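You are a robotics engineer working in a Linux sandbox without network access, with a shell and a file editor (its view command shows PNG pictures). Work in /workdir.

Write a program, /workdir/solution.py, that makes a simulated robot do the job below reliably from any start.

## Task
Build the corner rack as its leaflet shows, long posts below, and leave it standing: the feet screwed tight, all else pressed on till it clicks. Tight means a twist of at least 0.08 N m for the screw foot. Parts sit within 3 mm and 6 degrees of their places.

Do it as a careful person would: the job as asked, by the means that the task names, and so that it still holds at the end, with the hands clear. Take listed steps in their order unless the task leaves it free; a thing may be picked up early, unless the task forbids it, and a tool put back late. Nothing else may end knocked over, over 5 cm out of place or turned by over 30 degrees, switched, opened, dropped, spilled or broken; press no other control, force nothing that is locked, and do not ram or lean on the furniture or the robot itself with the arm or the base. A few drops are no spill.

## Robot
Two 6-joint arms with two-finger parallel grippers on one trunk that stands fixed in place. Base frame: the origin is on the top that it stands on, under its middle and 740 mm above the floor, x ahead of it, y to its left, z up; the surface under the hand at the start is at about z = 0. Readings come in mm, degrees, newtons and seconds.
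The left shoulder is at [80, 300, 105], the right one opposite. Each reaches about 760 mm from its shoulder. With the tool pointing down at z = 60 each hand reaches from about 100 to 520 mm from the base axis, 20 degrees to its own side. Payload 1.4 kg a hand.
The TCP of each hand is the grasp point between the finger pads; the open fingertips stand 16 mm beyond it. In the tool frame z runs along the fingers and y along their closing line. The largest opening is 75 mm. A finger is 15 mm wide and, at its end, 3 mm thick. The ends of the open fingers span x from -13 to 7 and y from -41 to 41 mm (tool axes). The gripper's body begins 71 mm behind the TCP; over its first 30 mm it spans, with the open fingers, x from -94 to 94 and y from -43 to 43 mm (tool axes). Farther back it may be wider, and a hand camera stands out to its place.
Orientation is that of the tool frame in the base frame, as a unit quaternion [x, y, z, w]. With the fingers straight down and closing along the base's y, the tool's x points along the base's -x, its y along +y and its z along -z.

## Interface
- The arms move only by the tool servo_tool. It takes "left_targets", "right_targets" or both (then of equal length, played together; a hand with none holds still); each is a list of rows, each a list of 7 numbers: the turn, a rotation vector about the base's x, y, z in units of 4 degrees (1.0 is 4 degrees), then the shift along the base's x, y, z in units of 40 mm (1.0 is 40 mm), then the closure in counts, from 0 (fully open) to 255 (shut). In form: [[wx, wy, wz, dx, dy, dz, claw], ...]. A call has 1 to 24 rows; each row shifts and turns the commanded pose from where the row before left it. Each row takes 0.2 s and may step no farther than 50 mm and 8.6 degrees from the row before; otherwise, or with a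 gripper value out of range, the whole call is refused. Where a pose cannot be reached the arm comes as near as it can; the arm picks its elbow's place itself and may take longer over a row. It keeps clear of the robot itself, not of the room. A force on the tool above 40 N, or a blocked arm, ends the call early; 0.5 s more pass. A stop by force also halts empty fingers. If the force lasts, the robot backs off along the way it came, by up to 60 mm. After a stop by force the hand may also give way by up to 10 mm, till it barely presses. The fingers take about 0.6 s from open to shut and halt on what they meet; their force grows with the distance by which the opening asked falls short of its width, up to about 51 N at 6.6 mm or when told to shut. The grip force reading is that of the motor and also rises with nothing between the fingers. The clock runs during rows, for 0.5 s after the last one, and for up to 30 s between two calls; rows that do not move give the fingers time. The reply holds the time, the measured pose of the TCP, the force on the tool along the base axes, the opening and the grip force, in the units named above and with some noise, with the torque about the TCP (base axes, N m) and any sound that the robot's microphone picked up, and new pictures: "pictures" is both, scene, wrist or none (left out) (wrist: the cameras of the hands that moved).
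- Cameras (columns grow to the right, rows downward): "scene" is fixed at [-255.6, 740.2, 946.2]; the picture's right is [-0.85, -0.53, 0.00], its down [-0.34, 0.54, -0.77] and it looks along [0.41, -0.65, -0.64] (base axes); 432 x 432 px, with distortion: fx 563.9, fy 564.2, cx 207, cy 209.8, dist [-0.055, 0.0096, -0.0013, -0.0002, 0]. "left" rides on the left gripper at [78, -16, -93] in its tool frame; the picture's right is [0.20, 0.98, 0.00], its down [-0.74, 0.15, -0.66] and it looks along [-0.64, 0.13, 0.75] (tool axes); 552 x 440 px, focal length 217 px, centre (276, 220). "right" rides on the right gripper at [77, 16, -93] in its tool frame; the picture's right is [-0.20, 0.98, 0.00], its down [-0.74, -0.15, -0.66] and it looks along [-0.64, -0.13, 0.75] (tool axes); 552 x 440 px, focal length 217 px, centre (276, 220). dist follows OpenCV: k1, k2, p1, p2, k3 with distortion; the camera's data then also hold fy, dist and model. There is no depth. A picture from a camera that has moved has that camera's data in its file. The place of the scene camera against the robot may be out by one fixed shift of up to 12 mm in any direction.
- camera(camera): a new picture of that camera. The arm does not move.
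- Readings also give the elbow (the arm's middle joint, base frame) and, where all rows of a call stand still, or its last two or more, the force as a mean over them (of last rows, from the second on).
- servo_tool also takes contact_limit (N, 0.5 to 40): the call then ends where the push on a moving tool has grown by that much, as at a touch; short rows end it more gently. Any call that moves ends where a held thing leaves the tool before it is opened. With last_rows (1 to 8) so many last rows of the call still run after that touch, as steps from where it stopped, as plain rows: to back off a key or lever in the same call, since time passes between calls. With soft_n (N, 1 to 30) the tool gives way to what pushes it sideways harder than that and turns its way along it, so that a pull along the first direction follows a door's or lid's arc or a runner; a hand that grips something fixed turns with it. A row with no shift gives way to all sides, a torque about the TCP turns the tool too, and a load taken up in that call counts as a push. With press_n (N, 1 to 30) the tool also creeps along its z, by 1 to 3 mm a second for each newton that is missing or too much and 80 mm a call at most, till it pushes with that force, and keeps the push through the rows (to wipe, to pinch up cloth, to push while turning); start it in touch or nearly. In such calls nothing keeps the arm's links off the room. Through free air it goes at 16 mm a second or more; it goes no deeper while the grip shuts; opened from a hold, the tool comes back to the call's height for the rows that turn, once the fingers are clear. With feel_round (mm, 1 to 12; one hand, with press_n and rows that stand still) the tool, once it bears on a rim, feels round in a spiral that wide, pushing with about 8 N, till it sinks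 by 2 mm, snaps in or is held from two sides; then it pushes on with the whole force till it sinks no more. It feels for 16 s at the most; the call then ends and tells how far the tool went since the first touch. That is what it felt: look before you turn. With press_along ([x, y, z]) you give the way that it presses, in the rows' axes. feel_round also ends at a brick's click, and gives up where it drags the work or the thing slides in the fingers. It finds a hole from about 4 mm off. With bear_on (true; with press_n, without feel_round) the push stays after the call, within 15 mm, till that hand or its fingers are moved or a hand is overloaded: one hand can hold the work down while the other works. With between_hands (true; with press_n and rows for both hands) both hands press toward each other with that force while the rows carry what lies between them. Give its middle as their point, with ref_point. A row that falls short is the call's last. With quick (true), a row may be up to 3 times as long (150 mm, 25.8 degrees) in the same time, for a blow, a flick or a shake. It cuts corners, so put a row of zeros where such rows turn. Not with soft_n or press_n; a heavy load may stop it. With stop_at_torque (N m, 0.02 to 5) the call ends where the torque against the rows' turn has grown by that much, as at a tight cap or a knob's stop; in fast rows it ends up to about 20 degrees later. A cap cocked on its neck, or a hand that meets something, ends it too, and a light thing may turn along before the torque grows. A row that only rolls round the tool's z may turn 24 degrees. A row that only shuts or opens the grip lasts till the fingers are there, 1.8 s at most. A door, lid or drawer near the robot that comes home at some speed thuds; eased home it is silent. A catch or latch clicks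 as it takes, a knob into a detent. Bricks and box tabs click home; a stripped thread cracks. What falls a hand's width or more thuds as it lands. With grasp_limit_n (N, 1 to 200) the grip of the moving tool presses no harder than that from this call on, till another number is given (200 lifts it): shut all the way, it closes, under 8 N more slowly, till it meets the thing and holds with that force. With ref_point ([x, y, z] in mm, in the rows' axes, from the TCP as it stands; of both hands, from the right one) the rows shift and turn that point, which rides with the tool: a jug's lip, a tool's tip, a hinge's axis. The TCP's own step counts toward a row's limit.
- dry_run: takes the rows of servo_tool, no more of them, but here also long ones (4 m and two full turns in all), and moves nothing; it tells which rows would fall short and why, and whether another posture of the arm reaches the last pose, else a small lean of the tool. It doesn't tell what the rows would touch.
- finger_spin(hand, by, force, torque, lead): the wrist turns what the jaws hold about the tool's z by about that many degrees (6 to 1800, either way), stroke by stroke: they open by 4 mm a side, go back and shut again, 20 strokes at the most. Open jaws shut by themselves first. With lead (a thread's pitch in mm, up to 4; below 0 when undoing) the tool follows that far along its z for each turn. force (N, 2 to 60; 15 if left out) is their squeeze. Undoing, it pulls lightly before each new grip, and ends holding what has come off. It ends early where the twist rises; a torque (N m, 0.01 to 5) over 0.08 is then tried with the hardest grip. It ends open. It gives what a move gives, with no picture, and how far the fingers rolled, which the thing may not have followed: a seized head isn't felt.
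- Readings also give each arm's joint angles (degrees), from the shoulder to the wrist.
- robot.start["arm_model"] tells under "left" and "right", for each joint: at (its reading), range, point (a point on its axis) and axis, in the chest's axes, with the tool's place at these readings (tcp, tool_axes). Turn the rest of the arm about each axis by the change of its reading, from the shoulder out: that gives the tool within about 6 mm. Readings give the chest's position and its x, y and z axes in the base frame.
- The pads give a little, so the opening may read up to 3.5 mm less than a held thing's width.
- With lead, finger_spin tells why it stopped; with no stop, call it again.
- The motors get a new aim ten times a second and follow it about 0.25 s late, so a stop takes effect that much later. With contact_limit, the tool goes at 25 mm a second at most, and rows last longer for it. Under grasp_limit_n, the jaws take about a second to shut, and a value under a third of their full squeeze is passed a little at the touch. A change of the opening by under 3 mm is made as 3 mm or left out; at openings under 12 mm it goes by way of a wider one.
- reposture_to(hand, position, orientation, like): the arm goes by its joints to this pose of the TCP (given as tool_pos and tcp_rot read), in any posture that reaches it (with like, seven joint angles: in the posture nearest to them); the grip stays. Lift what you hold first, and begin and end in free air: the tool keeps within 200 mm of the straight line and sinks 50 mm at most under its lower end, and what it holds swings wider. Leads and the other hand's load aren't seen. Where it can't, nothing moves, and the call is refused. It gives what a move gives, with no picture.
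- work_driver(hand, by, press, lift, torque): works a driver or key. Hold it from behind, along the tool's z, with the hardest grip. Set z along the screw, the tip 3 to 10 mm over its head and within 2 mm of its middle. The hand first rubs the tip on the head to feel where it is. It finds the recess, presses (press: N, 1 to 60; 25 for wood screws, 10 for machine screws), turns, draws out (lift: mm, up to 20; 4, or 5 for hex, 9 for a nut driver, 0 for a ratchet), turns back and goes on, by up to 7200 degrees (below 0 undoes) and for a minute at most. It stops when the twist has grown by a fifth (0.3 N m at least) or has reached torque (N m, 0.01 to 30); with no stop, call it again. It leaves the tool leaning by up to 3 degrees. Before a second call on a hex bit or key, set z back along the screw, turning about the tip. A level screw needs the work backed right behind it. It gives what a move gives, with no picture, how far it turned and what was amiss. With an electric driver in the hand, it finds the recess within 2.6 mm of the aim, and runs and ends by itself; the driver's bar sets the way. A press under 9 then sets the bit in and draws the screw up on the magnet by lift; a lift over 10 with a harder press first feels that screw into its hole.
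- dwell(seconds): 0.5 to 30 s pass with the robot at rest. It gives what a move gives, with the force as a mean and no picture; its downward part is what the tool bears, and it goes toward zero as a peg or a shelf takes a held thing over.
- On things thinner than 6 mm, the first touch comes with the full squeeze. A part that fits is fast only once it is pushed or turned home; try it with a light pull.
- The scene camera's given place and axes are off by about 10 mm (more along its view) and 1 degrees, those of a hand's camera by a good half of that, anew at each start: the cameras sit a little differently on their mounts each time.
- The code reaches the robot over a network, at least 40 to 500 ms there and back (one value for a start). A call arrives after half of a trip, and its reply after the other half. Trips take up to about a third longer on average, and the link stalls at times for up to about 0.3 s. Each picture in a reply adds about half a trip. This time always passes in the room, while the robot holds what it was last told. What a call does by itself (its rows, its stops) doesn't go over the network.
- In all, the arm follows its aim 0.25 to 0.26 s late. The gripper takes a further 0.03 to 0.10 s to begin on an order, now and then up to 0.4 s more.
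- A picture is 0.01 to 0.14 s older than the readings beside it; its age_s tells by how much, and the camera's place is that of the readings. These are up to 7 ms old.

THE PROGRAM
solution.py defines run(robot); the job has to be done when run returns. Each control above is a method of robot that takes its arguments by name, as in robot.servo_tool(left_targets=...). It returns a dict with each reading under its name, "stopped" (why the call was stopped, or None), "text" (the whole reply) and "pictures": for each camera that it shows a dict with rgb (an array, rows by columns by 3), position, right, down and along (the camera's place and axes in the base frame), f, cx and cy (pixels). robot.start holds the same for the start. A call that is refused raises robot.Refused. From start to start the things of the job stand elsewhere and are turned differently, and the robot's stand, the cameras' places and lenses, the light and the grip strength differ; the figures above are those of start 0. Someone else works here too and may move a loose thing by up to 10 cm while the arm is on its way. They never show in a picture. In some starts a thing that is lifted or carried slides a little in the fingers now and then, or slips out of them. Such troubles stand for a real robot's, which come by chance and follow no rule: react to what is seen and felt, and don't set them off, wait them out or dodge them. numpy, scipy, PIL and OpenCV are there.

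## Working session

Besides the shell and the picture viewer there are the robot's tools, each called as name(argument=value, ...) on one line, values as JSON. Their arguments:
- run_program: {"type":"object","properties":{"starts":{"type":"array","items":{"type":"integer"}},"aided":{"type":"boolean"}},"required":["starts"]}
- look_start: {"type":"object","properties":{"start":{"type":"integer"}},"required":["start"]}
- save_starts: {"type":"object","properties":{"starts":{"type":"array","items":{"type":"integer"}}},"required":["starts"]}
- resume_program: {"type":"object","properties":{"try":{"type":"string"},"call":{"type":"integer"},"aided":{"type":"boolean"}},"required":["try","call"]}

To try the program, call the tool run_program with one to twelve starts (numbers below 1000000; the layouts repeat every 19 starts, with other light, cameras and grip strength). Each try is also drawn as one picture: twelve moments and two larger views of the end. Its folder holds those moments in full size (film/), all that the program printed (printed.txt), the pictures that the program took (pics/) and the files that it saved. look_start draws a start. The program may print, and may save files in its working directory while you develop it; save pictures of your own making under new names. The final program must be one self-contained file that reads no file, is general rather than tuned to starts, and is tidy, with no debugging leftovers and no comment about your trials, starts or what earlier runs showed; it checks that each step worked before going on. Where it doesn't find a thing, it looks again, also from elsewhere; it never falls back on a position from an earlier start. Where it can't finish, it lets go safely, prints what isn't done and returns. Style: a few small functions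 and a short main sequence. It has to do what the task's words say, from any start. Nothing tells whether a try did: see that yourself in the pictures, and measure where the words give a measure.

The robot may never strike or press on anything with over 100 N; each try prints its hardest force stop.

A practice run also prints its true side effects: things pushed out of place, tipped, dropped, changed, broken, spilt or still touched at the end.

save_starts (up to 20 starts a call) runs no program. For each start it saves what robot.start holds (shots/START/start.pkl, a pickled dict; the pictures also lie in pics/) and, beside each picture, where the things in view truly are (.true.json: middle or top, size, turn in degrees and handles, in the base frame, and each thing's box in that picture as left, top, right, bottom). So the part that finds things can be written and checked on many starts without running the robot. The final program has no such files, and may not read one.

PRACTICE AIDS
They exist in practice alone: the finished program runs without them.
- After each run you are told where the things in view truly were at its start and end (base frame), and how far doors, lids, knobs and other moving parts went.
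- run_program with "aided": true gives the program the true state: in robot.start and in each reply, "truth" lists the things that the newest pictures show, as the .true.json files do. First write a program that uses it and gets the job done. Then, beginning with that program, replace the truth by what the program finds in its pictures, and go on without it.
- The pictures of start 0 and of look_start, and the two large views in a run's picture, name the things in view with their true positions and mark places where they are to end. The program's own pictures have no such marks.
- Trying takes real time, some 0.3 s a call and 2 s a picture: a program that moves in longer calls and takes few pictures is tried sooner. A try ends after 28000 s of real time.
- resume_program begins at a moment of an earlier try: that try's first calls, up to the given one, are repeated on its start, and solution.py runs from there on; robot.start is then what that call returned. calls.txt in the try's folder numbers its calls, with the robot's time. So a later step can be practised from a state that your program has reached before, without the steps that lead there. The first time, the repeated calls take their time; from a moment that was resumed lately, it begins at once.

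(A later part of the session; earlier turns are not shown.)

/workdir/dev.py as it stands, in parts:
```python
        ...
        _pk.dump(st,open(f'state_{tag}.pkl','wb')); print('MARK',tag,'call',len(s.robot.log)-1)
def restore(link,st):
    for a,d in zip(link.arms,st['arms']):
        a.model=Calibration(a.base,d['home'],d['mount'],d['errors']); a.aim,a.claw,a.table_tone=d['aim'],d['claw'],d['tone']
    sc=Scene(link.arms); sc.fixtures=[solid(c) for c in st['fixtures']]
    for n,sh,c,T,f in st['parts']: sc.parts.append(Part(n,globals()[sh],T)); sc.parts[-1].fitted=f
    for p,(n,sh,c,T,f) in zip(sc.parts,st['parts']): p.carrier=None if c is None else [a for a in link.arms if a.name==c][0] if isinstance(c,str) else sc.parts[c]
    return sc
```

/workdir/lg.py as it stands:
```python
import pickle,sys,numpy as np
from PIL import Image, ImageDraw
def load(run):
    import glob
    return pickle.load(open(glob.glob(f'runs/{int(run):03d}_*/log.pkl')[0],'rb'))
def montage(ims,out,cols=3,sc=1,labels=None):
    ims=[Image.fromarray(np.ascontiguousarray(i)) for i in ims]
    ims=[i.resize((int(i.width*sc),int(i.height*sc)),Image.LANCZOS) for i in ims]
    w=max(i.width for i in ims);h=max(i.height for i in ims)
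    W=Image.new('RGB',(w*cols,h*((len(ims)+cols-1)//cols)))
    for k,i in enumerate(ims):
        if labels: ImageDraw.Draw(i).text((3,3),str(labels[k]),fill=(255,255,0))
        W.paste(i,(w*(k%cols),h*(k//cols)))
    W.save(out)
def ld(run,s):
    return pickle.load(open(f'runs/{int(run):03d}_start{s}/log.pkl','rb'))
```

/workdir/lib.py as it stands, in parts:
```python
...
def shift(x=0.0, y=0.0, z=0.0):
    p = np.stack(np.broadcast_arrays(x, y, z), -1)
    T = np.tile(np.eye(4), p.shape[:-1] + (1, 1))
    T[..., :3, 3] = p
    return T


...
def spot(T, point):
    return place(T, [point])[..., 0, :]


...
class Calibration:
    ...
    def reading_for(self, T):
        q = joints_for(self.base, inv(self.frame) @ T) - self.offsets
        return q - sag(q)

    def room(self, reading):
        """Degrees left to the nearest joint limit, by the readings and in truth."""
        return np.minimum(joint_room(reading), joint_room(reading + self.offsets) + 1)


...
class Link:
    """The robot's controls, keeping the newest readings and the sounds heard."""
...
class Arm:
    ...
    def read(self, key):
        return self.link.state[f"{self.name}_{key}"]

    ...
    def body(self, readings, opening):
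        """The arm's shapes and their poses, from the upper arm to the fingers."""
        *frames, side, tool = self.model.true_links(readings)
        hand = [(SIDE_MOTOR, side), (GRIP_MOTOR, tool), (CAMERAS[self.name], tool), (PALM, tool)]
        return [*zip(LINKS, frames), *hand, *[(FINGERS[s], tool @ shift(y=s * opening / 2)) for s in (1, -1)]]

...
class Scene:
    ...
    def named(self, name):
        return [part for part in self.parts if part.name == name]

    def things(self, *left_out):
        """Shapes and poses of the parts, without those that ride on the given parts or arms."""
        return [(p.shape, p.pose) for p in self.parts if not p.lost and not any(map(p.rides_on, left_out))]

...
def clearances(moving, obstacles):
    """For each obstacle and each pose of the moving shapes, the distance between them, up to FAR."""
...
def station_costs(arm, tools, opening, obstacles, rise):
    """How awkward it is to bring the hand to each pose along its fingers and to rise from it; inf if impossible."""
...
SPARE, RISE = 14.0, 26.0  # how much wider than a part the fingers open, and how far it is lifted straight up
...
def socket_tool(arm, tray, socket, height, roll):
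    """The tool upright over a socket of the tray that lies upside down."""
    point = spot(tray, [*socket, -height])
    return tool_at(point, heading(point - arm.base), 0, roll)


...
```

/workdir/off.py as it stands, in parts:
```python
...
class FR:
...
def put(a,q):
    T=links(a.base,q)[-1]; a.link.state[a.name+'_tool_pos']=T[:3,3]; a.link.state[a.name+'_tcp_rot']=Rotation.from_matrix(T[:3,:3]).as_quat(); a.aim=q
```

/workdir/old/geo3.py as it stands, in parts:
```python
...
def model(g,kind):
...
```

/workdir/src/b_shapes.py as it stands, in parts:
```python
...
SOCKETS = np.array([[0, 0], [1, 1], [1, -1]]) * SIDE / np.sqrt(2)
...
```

View /workdir/runs/020_start1/film.png

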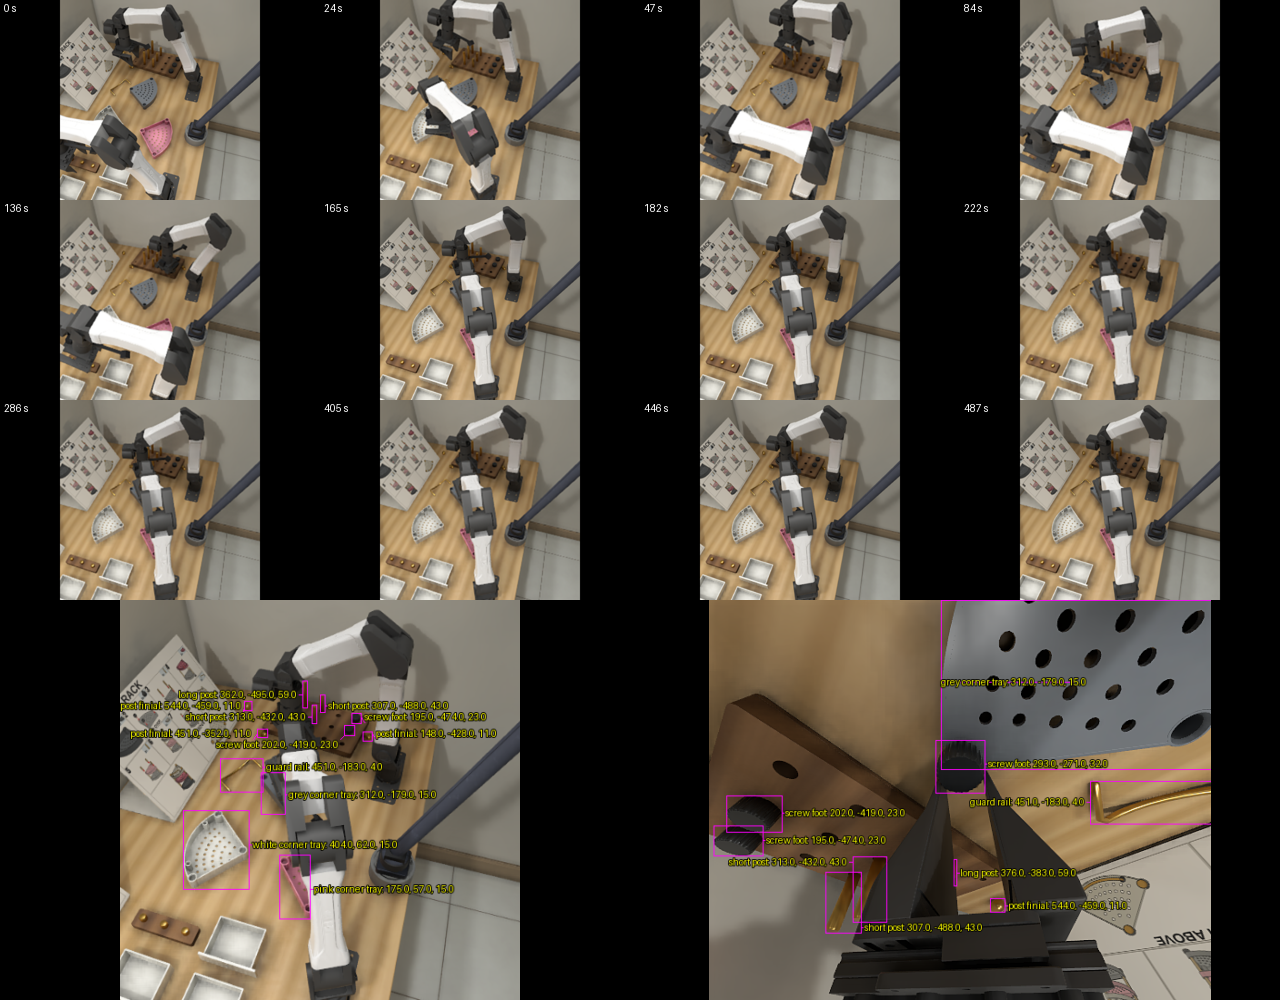

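```bash
cd /workdir && cat >> off.py <<'E'
def from_state(run,start,tag):
    import lib
    L=ld(run,start); link=Link(FR(L)); link.state=dict(link.state)
    st=pickle.load(open(f'runs/{run:03d}_start{start}/state_{tag}.pkl','rb'))
    src=open('dev.py').read(); ns=dict(vars(lib)); exec(src[src.index('def restore'):],ns)
    sc=ns['restore'](link,st)
    for a in link.arms: put(a,a.aim)
    return sc,link.arms,L
E
cat > t.py <<'E'
from off import *
sc,(Lf,R),L=from_state(20,1,'stock'); tray,=sc.named('grey tray')
rolls=np.arange(-105,106,15)
for socket in SOCKETS:
    obs=sc.things()+sc.fixtures; tools=socket_tool(R,tray.pose,socket,22,rolls)
    print(spot(tray.pose,[*socket,0]),station_costs(R,tools,42,obs,RISE))
    print('  room',R.model.room(R.model.reading_for(tools)),'\n  room up',R.model.room(R.model.reading_for(shift(z=36)@tools)))
    c=clearances(R.body(R.model.reading_for(tools),42)[1:],obs); print('  ',c.min(0),c.argmin(0))
print([p.name for p in sc.parts])
E
python3 t.py
```

```text
[ 377.1 -170.9   30. ] [0.9 0.8 0.9 0.9 0.9 0.9 0.9 0.9 0.9 0.9 0.9 0.9 0.9 0.8 0.8]
  room [19.  27.  26.2 25.4 24.6 24.  23.6 23.5 23.7 24.1 24.7 25.5 26.3 27.1 20.5] 
  room up [18.9 19.2 18.4 17.6 16.9 16.3 15.9 15.8 15.9 16.3 16.9 17.7 18.5 19.3 19.9]
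   [5. 5. 5. 5. 5. 5. 5. 5. 5. 5. 5. 5. 5. 5. 5.] [1 1 1 1 1 1 1 1 1 1 1 1 1 1 1]
[276.6 -90.7  30. ] [0.8 0.8 0.8 0.8 0.8 0.8 0.9 0.9 0.9 0.9 0.8 0.8 0.8 0.8 0.8]
  room [20.  29.1 28.6 28.1 27.6 27.3 27.  26.9 27.  27.3 27.7 28.2 28.7 29.2 21.4] 
  room up [19.9 21.  20.6 20.2 19.7 19.4 19.1 19.1 19.2 19.4 19.8 20.2 20.7 21.1 21.4]
   [5. 5. 5. 5. 5. 5. 5. 5. 5. 5. 5. 5. 5. 5. 5.] [1 1 1 1 1 1 1 1 1 1 1 1 1 1 1]
[ 297.  -271.3   30. ] [0.8 0.8 0.8 0.8 0.8 0.8 0.8 0.8 0.8 1.  1.1 1.1 1.  1.1 1. ]
  room [22.6 29.9 30.  30.  30.  29.9 29.9 29.9 29.9 30.  30.  30.1 30.  29.9 23.5] 
  room up [20.9 21.3 21.5 21.6 21.6 21.6 21.6 21.6 21.6 21.6 21.6 21.6 21.5 21.2 20.9]
   [5. 5. 5. 5. 5. 5. 5. 5. 5. 5. 5. 5. 5. 5. 5.] [1 1 1 1 1 1 1 1 1 1 1 1 1 1 1]
['pink tray', 'grey tray', 'white tray', 'block', 'foot', 'foot', 'foot', 'short post', 'short post', 'short post', 'long post', 'long post', 'long post', 'guard rail', 'finial', 'finial', 'finial']
```

```bash
cd /workdir && ls && wc -l src/* && cat build.sh
```

```text
build.sh
cache
dev.py
lg.py
lib.py
off.py
old
pics
runs
shots
solution.py
src
st.py
start0
t.py
t_find.py
tab.py
v
x1.py
x2.py
x3.py
  137 src/a_geo.py
  197 src/b_shapes.py
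  200 src/c_vision.py
  160 src/d_find.py
  117 src/e_calib.py
  171 src/f_arm.py
  173 src/g_plan.py
  106 src/h_skills.py
   68 src/h_stock.py
   46 src/i_feet.py
 1375 total
#!/bin/sh
# usage: build.sh [extra dev files...]  -> solution.py ; always also writes lib.py (for offline tests)
cd /workdir && cat src/*.py > lib.py && cat src/*.py "$@" > solution.py
```

```bash
cd /workdir && cat src/a_geo.py src/b_shapes.py
```

```text
"""Builds the corner rack: feet, long posts, pink tray, short posts, white tray, finials, guard rail.

Lengths are in mm and poses are 4 x 4 matrices in the base frame. The arms are first calibrated on the
trays' hole patterns; every part is then measured in the hand cameras before it is gripped or set in.
"""
import functools
import itertools

import cv2
import numpy as np
from scipy.linalg import block_diag
from scipy.ndimage import gaussian_filter, map_coordinates
from scipy.optimize import least_squares
from scipy.spatial import ConvexHull, cKDTree
from scipy.spatial.transform import Rotation

UP = np.array([0.0, 0.0, 1.0])


class Trouble(Exception):
    """A step that could not be done."""


# ---------------------------------------------------------------- poses

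def turn(axis, degrees):
    """Turn about axis 0, 1 or 2; an array of angles gives an array of poses."""
    a = np.radians(degrees)
    i, j = (axis + 1) % 3, (axis + 2) % 3
    T = np.tile(np.eye(4), np.shape(a) + (1, 1))
    T[..., i, i] = T[..., j, j] = np.cos(a)
    T[..., j, i], T[..., i, j] = np.sin(a), -np.sin(a)
    return T


def shift(x=0.0, y=0.0, z=0.0):
    p = np.stack(np.broadcast_arrays(x, y, z), -1)
    T = np.tile(np.eye(4), p.shape[:-1] + (1, 1))
    T[..., :3, 3] = p
    return T


def pose(R, p):
    T = shift(*p)
    T[:3, :3] = R
    return T


def inv(T):
    return np.linalg.inv(T)


def place(T, points):
    """Points (n x 3) carried by one pose or by an array of poses."""
    return np.asarray(points, float) @ np.swapaxes(T[..., :3, :3], -1, -2) + T[..., None, :3, 3]


def spot(T, point):
    return place(T, [point])[..., 0, :]


def nudge(T, step, about=(0, 0, 0)):
    """T turned (degrees) about its own point and shifted, both along the base axes."""
    c = spot(T, about)
    return pose(Rotation.from_rotvec(step[:3], degrees=True).as_matrix(), c + step[3:]) @ shift(*-c) @ T


def gap(A, B, about=(0, 0, 0)):
    """The step that nudges B onto A."""
    w = Rotation.from_matrix((A @ inv(B))[..., :3, :3]).as_rotvec(degrees=True)
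    return np.concatenate([w, spot(A, about) - spot(B, about)], -1)


def norm(v):
    return np.linalg.norm(v, axis=-1)


def unit(v):
    return v / (norm(v)[..., None] + 1e-12)


def heading(v):
    return np.degrees(np.arctan2(v[..., 1], v[..., 0]))


def lean(T):
    """Degrees between a pose's z axis and the vertical."""
    return np.degrees(np.arccos(np.clip(T[..., 2, 2], -1, 1)))


def grid(*ranges):
    return [g.ravel() for g in np.meshgrid(*ranges, indexing="ij")]


# ---------------------------------------------------------------- arm kinematics
# Joints: swing, shoulder, elbow, wrist pitch, wrist side, roll.

UPPER_ARM, FOREARM, ELBOW_KINK, WRIST = 264.0, 252.2, 13.77, 74.0
SHOULDER, TCP_FROM_WRIST = (20.0, 0.0, 105.0), np.array([44.0, 0.0, 166.3])
JOINT_LOW = np.array([-120.0, -88, 2, -88, -88, -118])
JOINT_HIGH = np.array([120.0, 118, 175, 88, 88, 118])


def links(base, q):
    """Poses of the shoulder, elbow, pitch joint, side joint and tool."""
    q = np.moveaxis(np.asarray(q, float), -1, 0)
    shoulder = shift(*base) @ turn(2, q[0]) @ shift(*SHOULDER) @ turn(1, q[1])
    elbow = shoulder @ shift(z=UPPER_ARM) @ turn(1, q[2] - ELBOW_KINK)
    pitch = elbow @ shift(z=FOREARM) @ turn(1, q[3] + ELBOW_KINK)
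    side = pitch @ shift(z=WRIST) @ turn(0, q[4])
    return shoulder, elbow, pitch, side, side @ turn(2, q[5]) @ shift(*TCP_FROM_WRIST)


def joints_for(base, T):
    """Joint angles for tool poses; NaN where the arm is too short."""
    wrist = spot(T, -TCP_FROM_WRIST) - base
    swing = heading(wrist)
    R = (turn(2, -swing) @ T)[..., :3, :3]
    pitch = np.arctan2(R[..., 0, 2], R[..., 2, 2]) % (2 * np.pi)
    side, roll = np.arcsin(np.clip(-R[..., 1, 2], -1, 1)), np.arctan2(R[..., 1, 0], R[..., 1, 1])
    out = norm(wrist[..., :2]) - SHOULDER[0] - WRIST * np.sin(pitch)
    up = wrist[..., 2] - SHOULDER[2] - WRIST * np.cos(pitch)
    cosine = (out ** 2 + up ** 2 - UPPER_ARM ** 2 - FOREARM ** 2) / (2 * UPPER_ARM * FOREARM)
    bend = np.arccos(np.where(np.abs(cosine) <= 1, cosine, np.nan))
    upper = np.arctan2(out, up) - np.arctan2(FOREARM * np.sin(bend), UPPER_ARM + FOREARM * np.cos(bend))
    elbow = bend + np.radians(ELBOW_KINK)
    return np.degrees(np.stack([np.radians(swing), upper, elbow, pitch - upper - elbow, side, roll], -1))


def joint_room(q):
    """Degrees left to the nearest joint limit."""
    return np.nan_to_num(np.minimum(q - JOINT_LOW, JOINT_HIGH - q).min(-1), nan=-99.0)


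def tool_at(point, toward, tilt=0.0, roll=0.0, side=0.0):
    """Tool pose: straight down, then tilted so that the fingers point along the heading `toward`."""
    return shift(*point) @ turn(2, toward) @ turn(1, 180 - np.asarray(tilt)) @ turn(0, side) @ turn(2, roll)


# ---------------------------------------------------------------- shapes

FAR = 25.0


def arc(radius, z, degrees, centre=(0, 0)):
    a = np.radians(degrees)
    return np.c_[centre[0] + radius * np.cos(a), centre[1] + radius * np.sin(a), np.full(len(a), z)]


def barrel(*profile, centre=(0, 0)):
    """Corners of a round piece, from (radius, z) pairs."""
    return np.vstack([arc(r, z, np.arange(0, 360, 12), centre) for r, z in profile])


def box(xs, ys, zs):
    return np.array(list(itertools.product(xs, ys, zs)), float)


def slab(outline, *heights):
    return np.array([[p[0], p[1], z] for p in outline for z in heights])


def edge(points):
    """A sharp edge as rows of point and direction."""
    return np.c_[points, unit(np.gradient(points, axis=0, edge_order=2))]


def rim(radius, z, centre, count):
    return edge(arc(radius, z, np.arange(-1, count + 1) * 360 / count, centre))[1:-1]


def surface(corners, spacing):
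    """Points spread evenly over a convex piece."""
    points = []
    for triangle in corners[ConvexHull(corners).simplices]:
        a, b, c = np.roll(triangle, 1 - norm(triangle - np.roll(triangle, 1, 0)).argmin(), 0)
        u, v = grid(*[np.linspace(0, 1, int(norm(side) * 1.5 / spacing) + 2) for side in (b - a, c - a)])
        points.append((a + u[:, None] * (b - a)) * (1 - v[:, None]) + v[:, None] * c)
    points = np.vstack(points)
    points = points[np.argsort(-norm(points - corners.mean(0)))]
    return points[np.unique(np.floor(points / spacing).astype(int) @ [1, 1000, 1000000], return_index=True)[1]]


class Shape:
    """A union of convex pieces. It is seen by its sharp edges, or by its outline in a colour (`tint`)."""

    def __init__(self, pieces, spacing=4.0, edges=None, tint=None):
        self.pieces, self.edges, self.tint = pieces, edges, tint
        self.planes = [np.unique(ConvexHull(p).equations.round(5), axis=0) for p in pieces]
        spacings = np.broadcast_to(spacing, len(pieces))
        skins, corners = [surface(*pair) for pair in zip(pieces, spacings)], np.vstack(pieces)
        self.skin, self.pads = np.vstack(skins), np.repeat(np.maximum(spacings - 4, 0) / 2, list(map(len, skins)))
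        self.middle, self.half = (corners.min(0) + corners.max(0)) / 2, np.ptp(corners, axis=0) / 2
        self.reach = norm(corners - self.middle).max()

    def distance(self, points, far=FAR):
        """A lower bound of the points' distance from the shape, below zero inside; rough beyond `far`."""
        distance = np.maximum.reduce([np.abs(points[..., k] - self.middle[k]) - self.half[k] for k in range(3)])
        near = distance < far
        if near.any():
            closest = np.minimum.reduce([(p[:, :3] @ points[near].T + p[:, 3:]).max(0) for p in self.planes])
            distance[near] = np.maximum(closest, distance[near])
        return distance

    def hides(self, eye, points, slack=1.5):
        """Which points lie behind the shape as seen from the eye, all in the shape's frame."""
        rays, hidden = points - eye, np.zeros(len(points), bool)
        length = norm(rays)
        near = norm(np.cross(rays, self.middle - eye)) < self.reach * length
        for planes in self.planes if near.any() else []:
            slope = rays[near] @ planes[:, :3].T + 1e-9
            hit = -(planes[:, :3] @ eye + planes[:, 3]) / slope
            enter, leave = np.where(slope < 0, hit, 0).max(1), np.where(slope > 0, hit, 9).min(1)
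            hidden[near] |= (enter < leave) & (enter < 1 - slack / length[near])
        return hidden


# A tray's frame: origin under its corner socket, x along its middle line, z up when it stands upright.
SIDE = 128.5
SOCKETS = np.array([[0, 0], [1, 1], [1, -1]]) * SIDE / np.sqrt(2)
RAIL_SOCKETS = np.array([[113.6, 57.9], [113.6, -57.9]])
TRAY_HEIGHT, WALL_TOP, FLOOR_TOP = 30.0, 27.6, 2.7
DRAINS = np.vstack([arc(r, 0, np.linspace(-33, 33, n))
                    for r, n in ((35.1, 3), (55.2, 5), (75.3, 7), (95.4, 9), (113.4, 9))])


def side_wall(sign, offset, z, lengths):
    return place(turn(2, 45 * sign), [[s, sign * offset, z] for s in lengths])


def tray_shape(rail_sockets=False):
    walls = [np.vstack([side_wall(s, d, 0, (0, SIDE)) for d in (9.0, 6.5)]) for s in (1, -1)]
    walls += [np.vstack([arc(SIDE + d, 0, [a, a + 15]) for d in (9.5, 7.0)]) for a in range(-45, 45, 15)]
    pieces = [slab(w, 0, WALL_TOP) for w in walls] + [slab(np.vstack(walls), 0, FLOOR_TOP)]
    pieces += [barrel((10.4, 0), (10.4, TRAY_HEIGHT), centre=c) for c in SOCKETS]
    edges = [rim(r, z, c, 8) for c in DRAINS for r, z in ((2.7, 0.6), (3.2, FLOOR_TOP))]
    edges += [rim(8.7, z, c, 32) for c in SOCKETS for z in (0, TRAY_HEIGHT)]
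    for out, z in ((9.0, 0.3), (9.0, WALL_TOP), (6.4, WALL_TOP)):
        edges += [edge(side_wall(s, out, z, np.linspace(14, SIDE - 14, 20))) for s in (1, -1)]
        edges += [edge(arc(SIDE + out, z, np.linspace(-38, 38, 36)))]
    if rail_sockets:
        pieces += [barrel((6.0, 0), (6.0, TRAY_HEIGHT), centre=c) for c in RAIL_SOCKETS]
        edges += [rim(4.9, TRAY_HEIGHT, c, 16) for c in RAIL_SOCKETS]
    return Shape(pieces, 7, np.vstack(edges))


TRAY, TOP_TRAY = tray_shape(), tray_shape(rail_sockets=True)

BRASS, BLACK = np.array([0.0, 1.0, -1.0]), np.full(3, -1 / 3)


def post_shape(length):
    return Shape([barrel((6.2, 0), (7, 1), (7, length - 1), (6.2, length))], tint=BRASS)


def rail_shape(radius=3.2, height=44.2, mitre=6.0):
    """The guard rail; its origin lies between the ends of its legs."""
    x, y = RAIL_SOCKETS[0]
    bend, spread = np.hypot(x, y), np.degrees(np.arctan2(y, x))
    bar = arc(bend, height, np.linspace(-1, 1, 7) * (spread - np.degrees(mitre / bend)), (-x, 0))
    line = np.vstack([[[0, -y, 0], [0, -y, height - mitre]], bar, [[0, y, height - mitre], [0, y, 0]]])
    pieces = []
    for a, b in zip(line, line[1:]):
        along = Rotation.align_vectors([b - a], [UP])[0].as_matrix()
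        pieces.append(place(pose(along, a), barrel((radius, 0), (radius, norm(b - a)))[::2]))
    return Shape(pieces, tint=BRASS)


# Feet and finials have their origin at the peg's end and posts at one end, with z along the axis.
FOOT = Shape([barrel((7, 0), (7, 12)), barrel((13.6, 12), (13.6, 28))], tint=BLACK)
FINIAL = Shape([barrel((6.2, 0), (7, 1), (7, 12)), barrel((10.5, 12), (10.5, 21), (9.3, 25.5), (6, 28.8), (2, 30))], tint=BRASS)
LONG_POST, SHORT_POST, RAIL = post_shape(108), post_shape(76), rail_shape()

# The wooden block holds the parts in rows of three holes.
BLOCK_TOP, BLOCK_COLUMNS, BLOCK_ROWS = 21.0, (56, 0, -56), {"foot": -105, "finial": -49, "short post": 7, "long post": 63}


def block_shape():
    edges = [edge(np.linspace([-135, y, z], [135, y, z], 50)) for y in (-84, 84) for z in (0.5, BLOCK_TOP)]
    edges += [edge(np.linspace([x, -76, z], [x, 76, z], 30)) for x in (-142, 142) for z in (0.5, BLOCK_TOP)]
    edges += [rim(7.7, BLOCK_TOP, (BLOCK_ROWS["finial"], y), 24) for y in BLOCK_COLUMNS]
    return Shape([box((-142, 142), (-84, 84), (0, BLOCK_TOP))], 50, np.vstack(edges))


BLOCK = block_shape()

# A finger's frame is the tool's, moved out to its pad; it is given for the finger on the +y side.
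FINGER_LAYERS = [box((-8, 6), (0, 3), [17]), box((-26, 6), (0, 7), [0]), box((-46, 7), (0, 14), [-20]),
                 box((-68, 8), (0, 30), [-37]), box((-100, 10), (0, 30), [-50, -65])]
FINGERS = {sign: Shape([np.vstack(pair) * [1, sign, 1] for pair in zip(FINGER_LAYERS, FINGER_LAYERS[1:])], [4, 7, 10, 15])
           for sign in (1, -1)}
PALM = Shape([box((-95, 14), (-46, 46), (-85, -62))], 16)
FINGERTIP, OPEN = np.array([4.8, 39.7, 17.2]), 75.0
CAMERAS = {name: Shape([box((68, 102), (y - 16, y + 16), (-124, -90)), box((-16, 75), (y - 14, y + 14), (-130, -100))], 16)
           for name, y in (("left", -16), ("right", 16))}
GRIP_MOTOR = Shape([barrel((30, -180), (30, -85), centre=(-44, 0))[::2]], 20)
SIDE_MOTOR = Shape([box((-84, 32), (-32, 32), (-34, 32))], 24)
LINKS = [Shape([barrel((r, -25), (r, length + 20))[::2]], 28) for r, length in ((42, UPPER_ARM), (36, FOREARM), (34, 30))]


class Part:
    """A thing on the table, in the rack or in a hand; its pose is kept relative to what carries it."""

    def __init__(self, name, shape, T):
        self.name, self.shape, self.carrier, self.offset = name, shape, None, T
        self.lost = self.fitted = False

    @property
    def pose(self):
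        return self.offset if self.carrier is None else self.carrier.pose @ self.offset

    @pose.setter
    def pose(self, T):
        self.offset = T if self.carrier is None else inv(self.carrier.pose) @ T

    @property
    def middle(self):
        return spot(self.pose, self.shape.middle)

    @property
    def root(self):
        """The part itself, or the tray that it is fitted to and that moves with it as one."""
        return self.carrier.root if self.fitted else self

    def shift_to(self, T):
        """Puts the part at a pose, together with all that it is fitted to."""
        self.root.pose = T @ inv(self.pose) @ self.root.pose

    def rides_on(self, carrier):
        return self is carrier or self.carrier is carrier or isinstance(self.carrier, Part) and self.carrier.rides_on(carrier)

    def hand_to(self, carrier):
        T, self.carrier = self.pose, carrier
        self.pose = T
```

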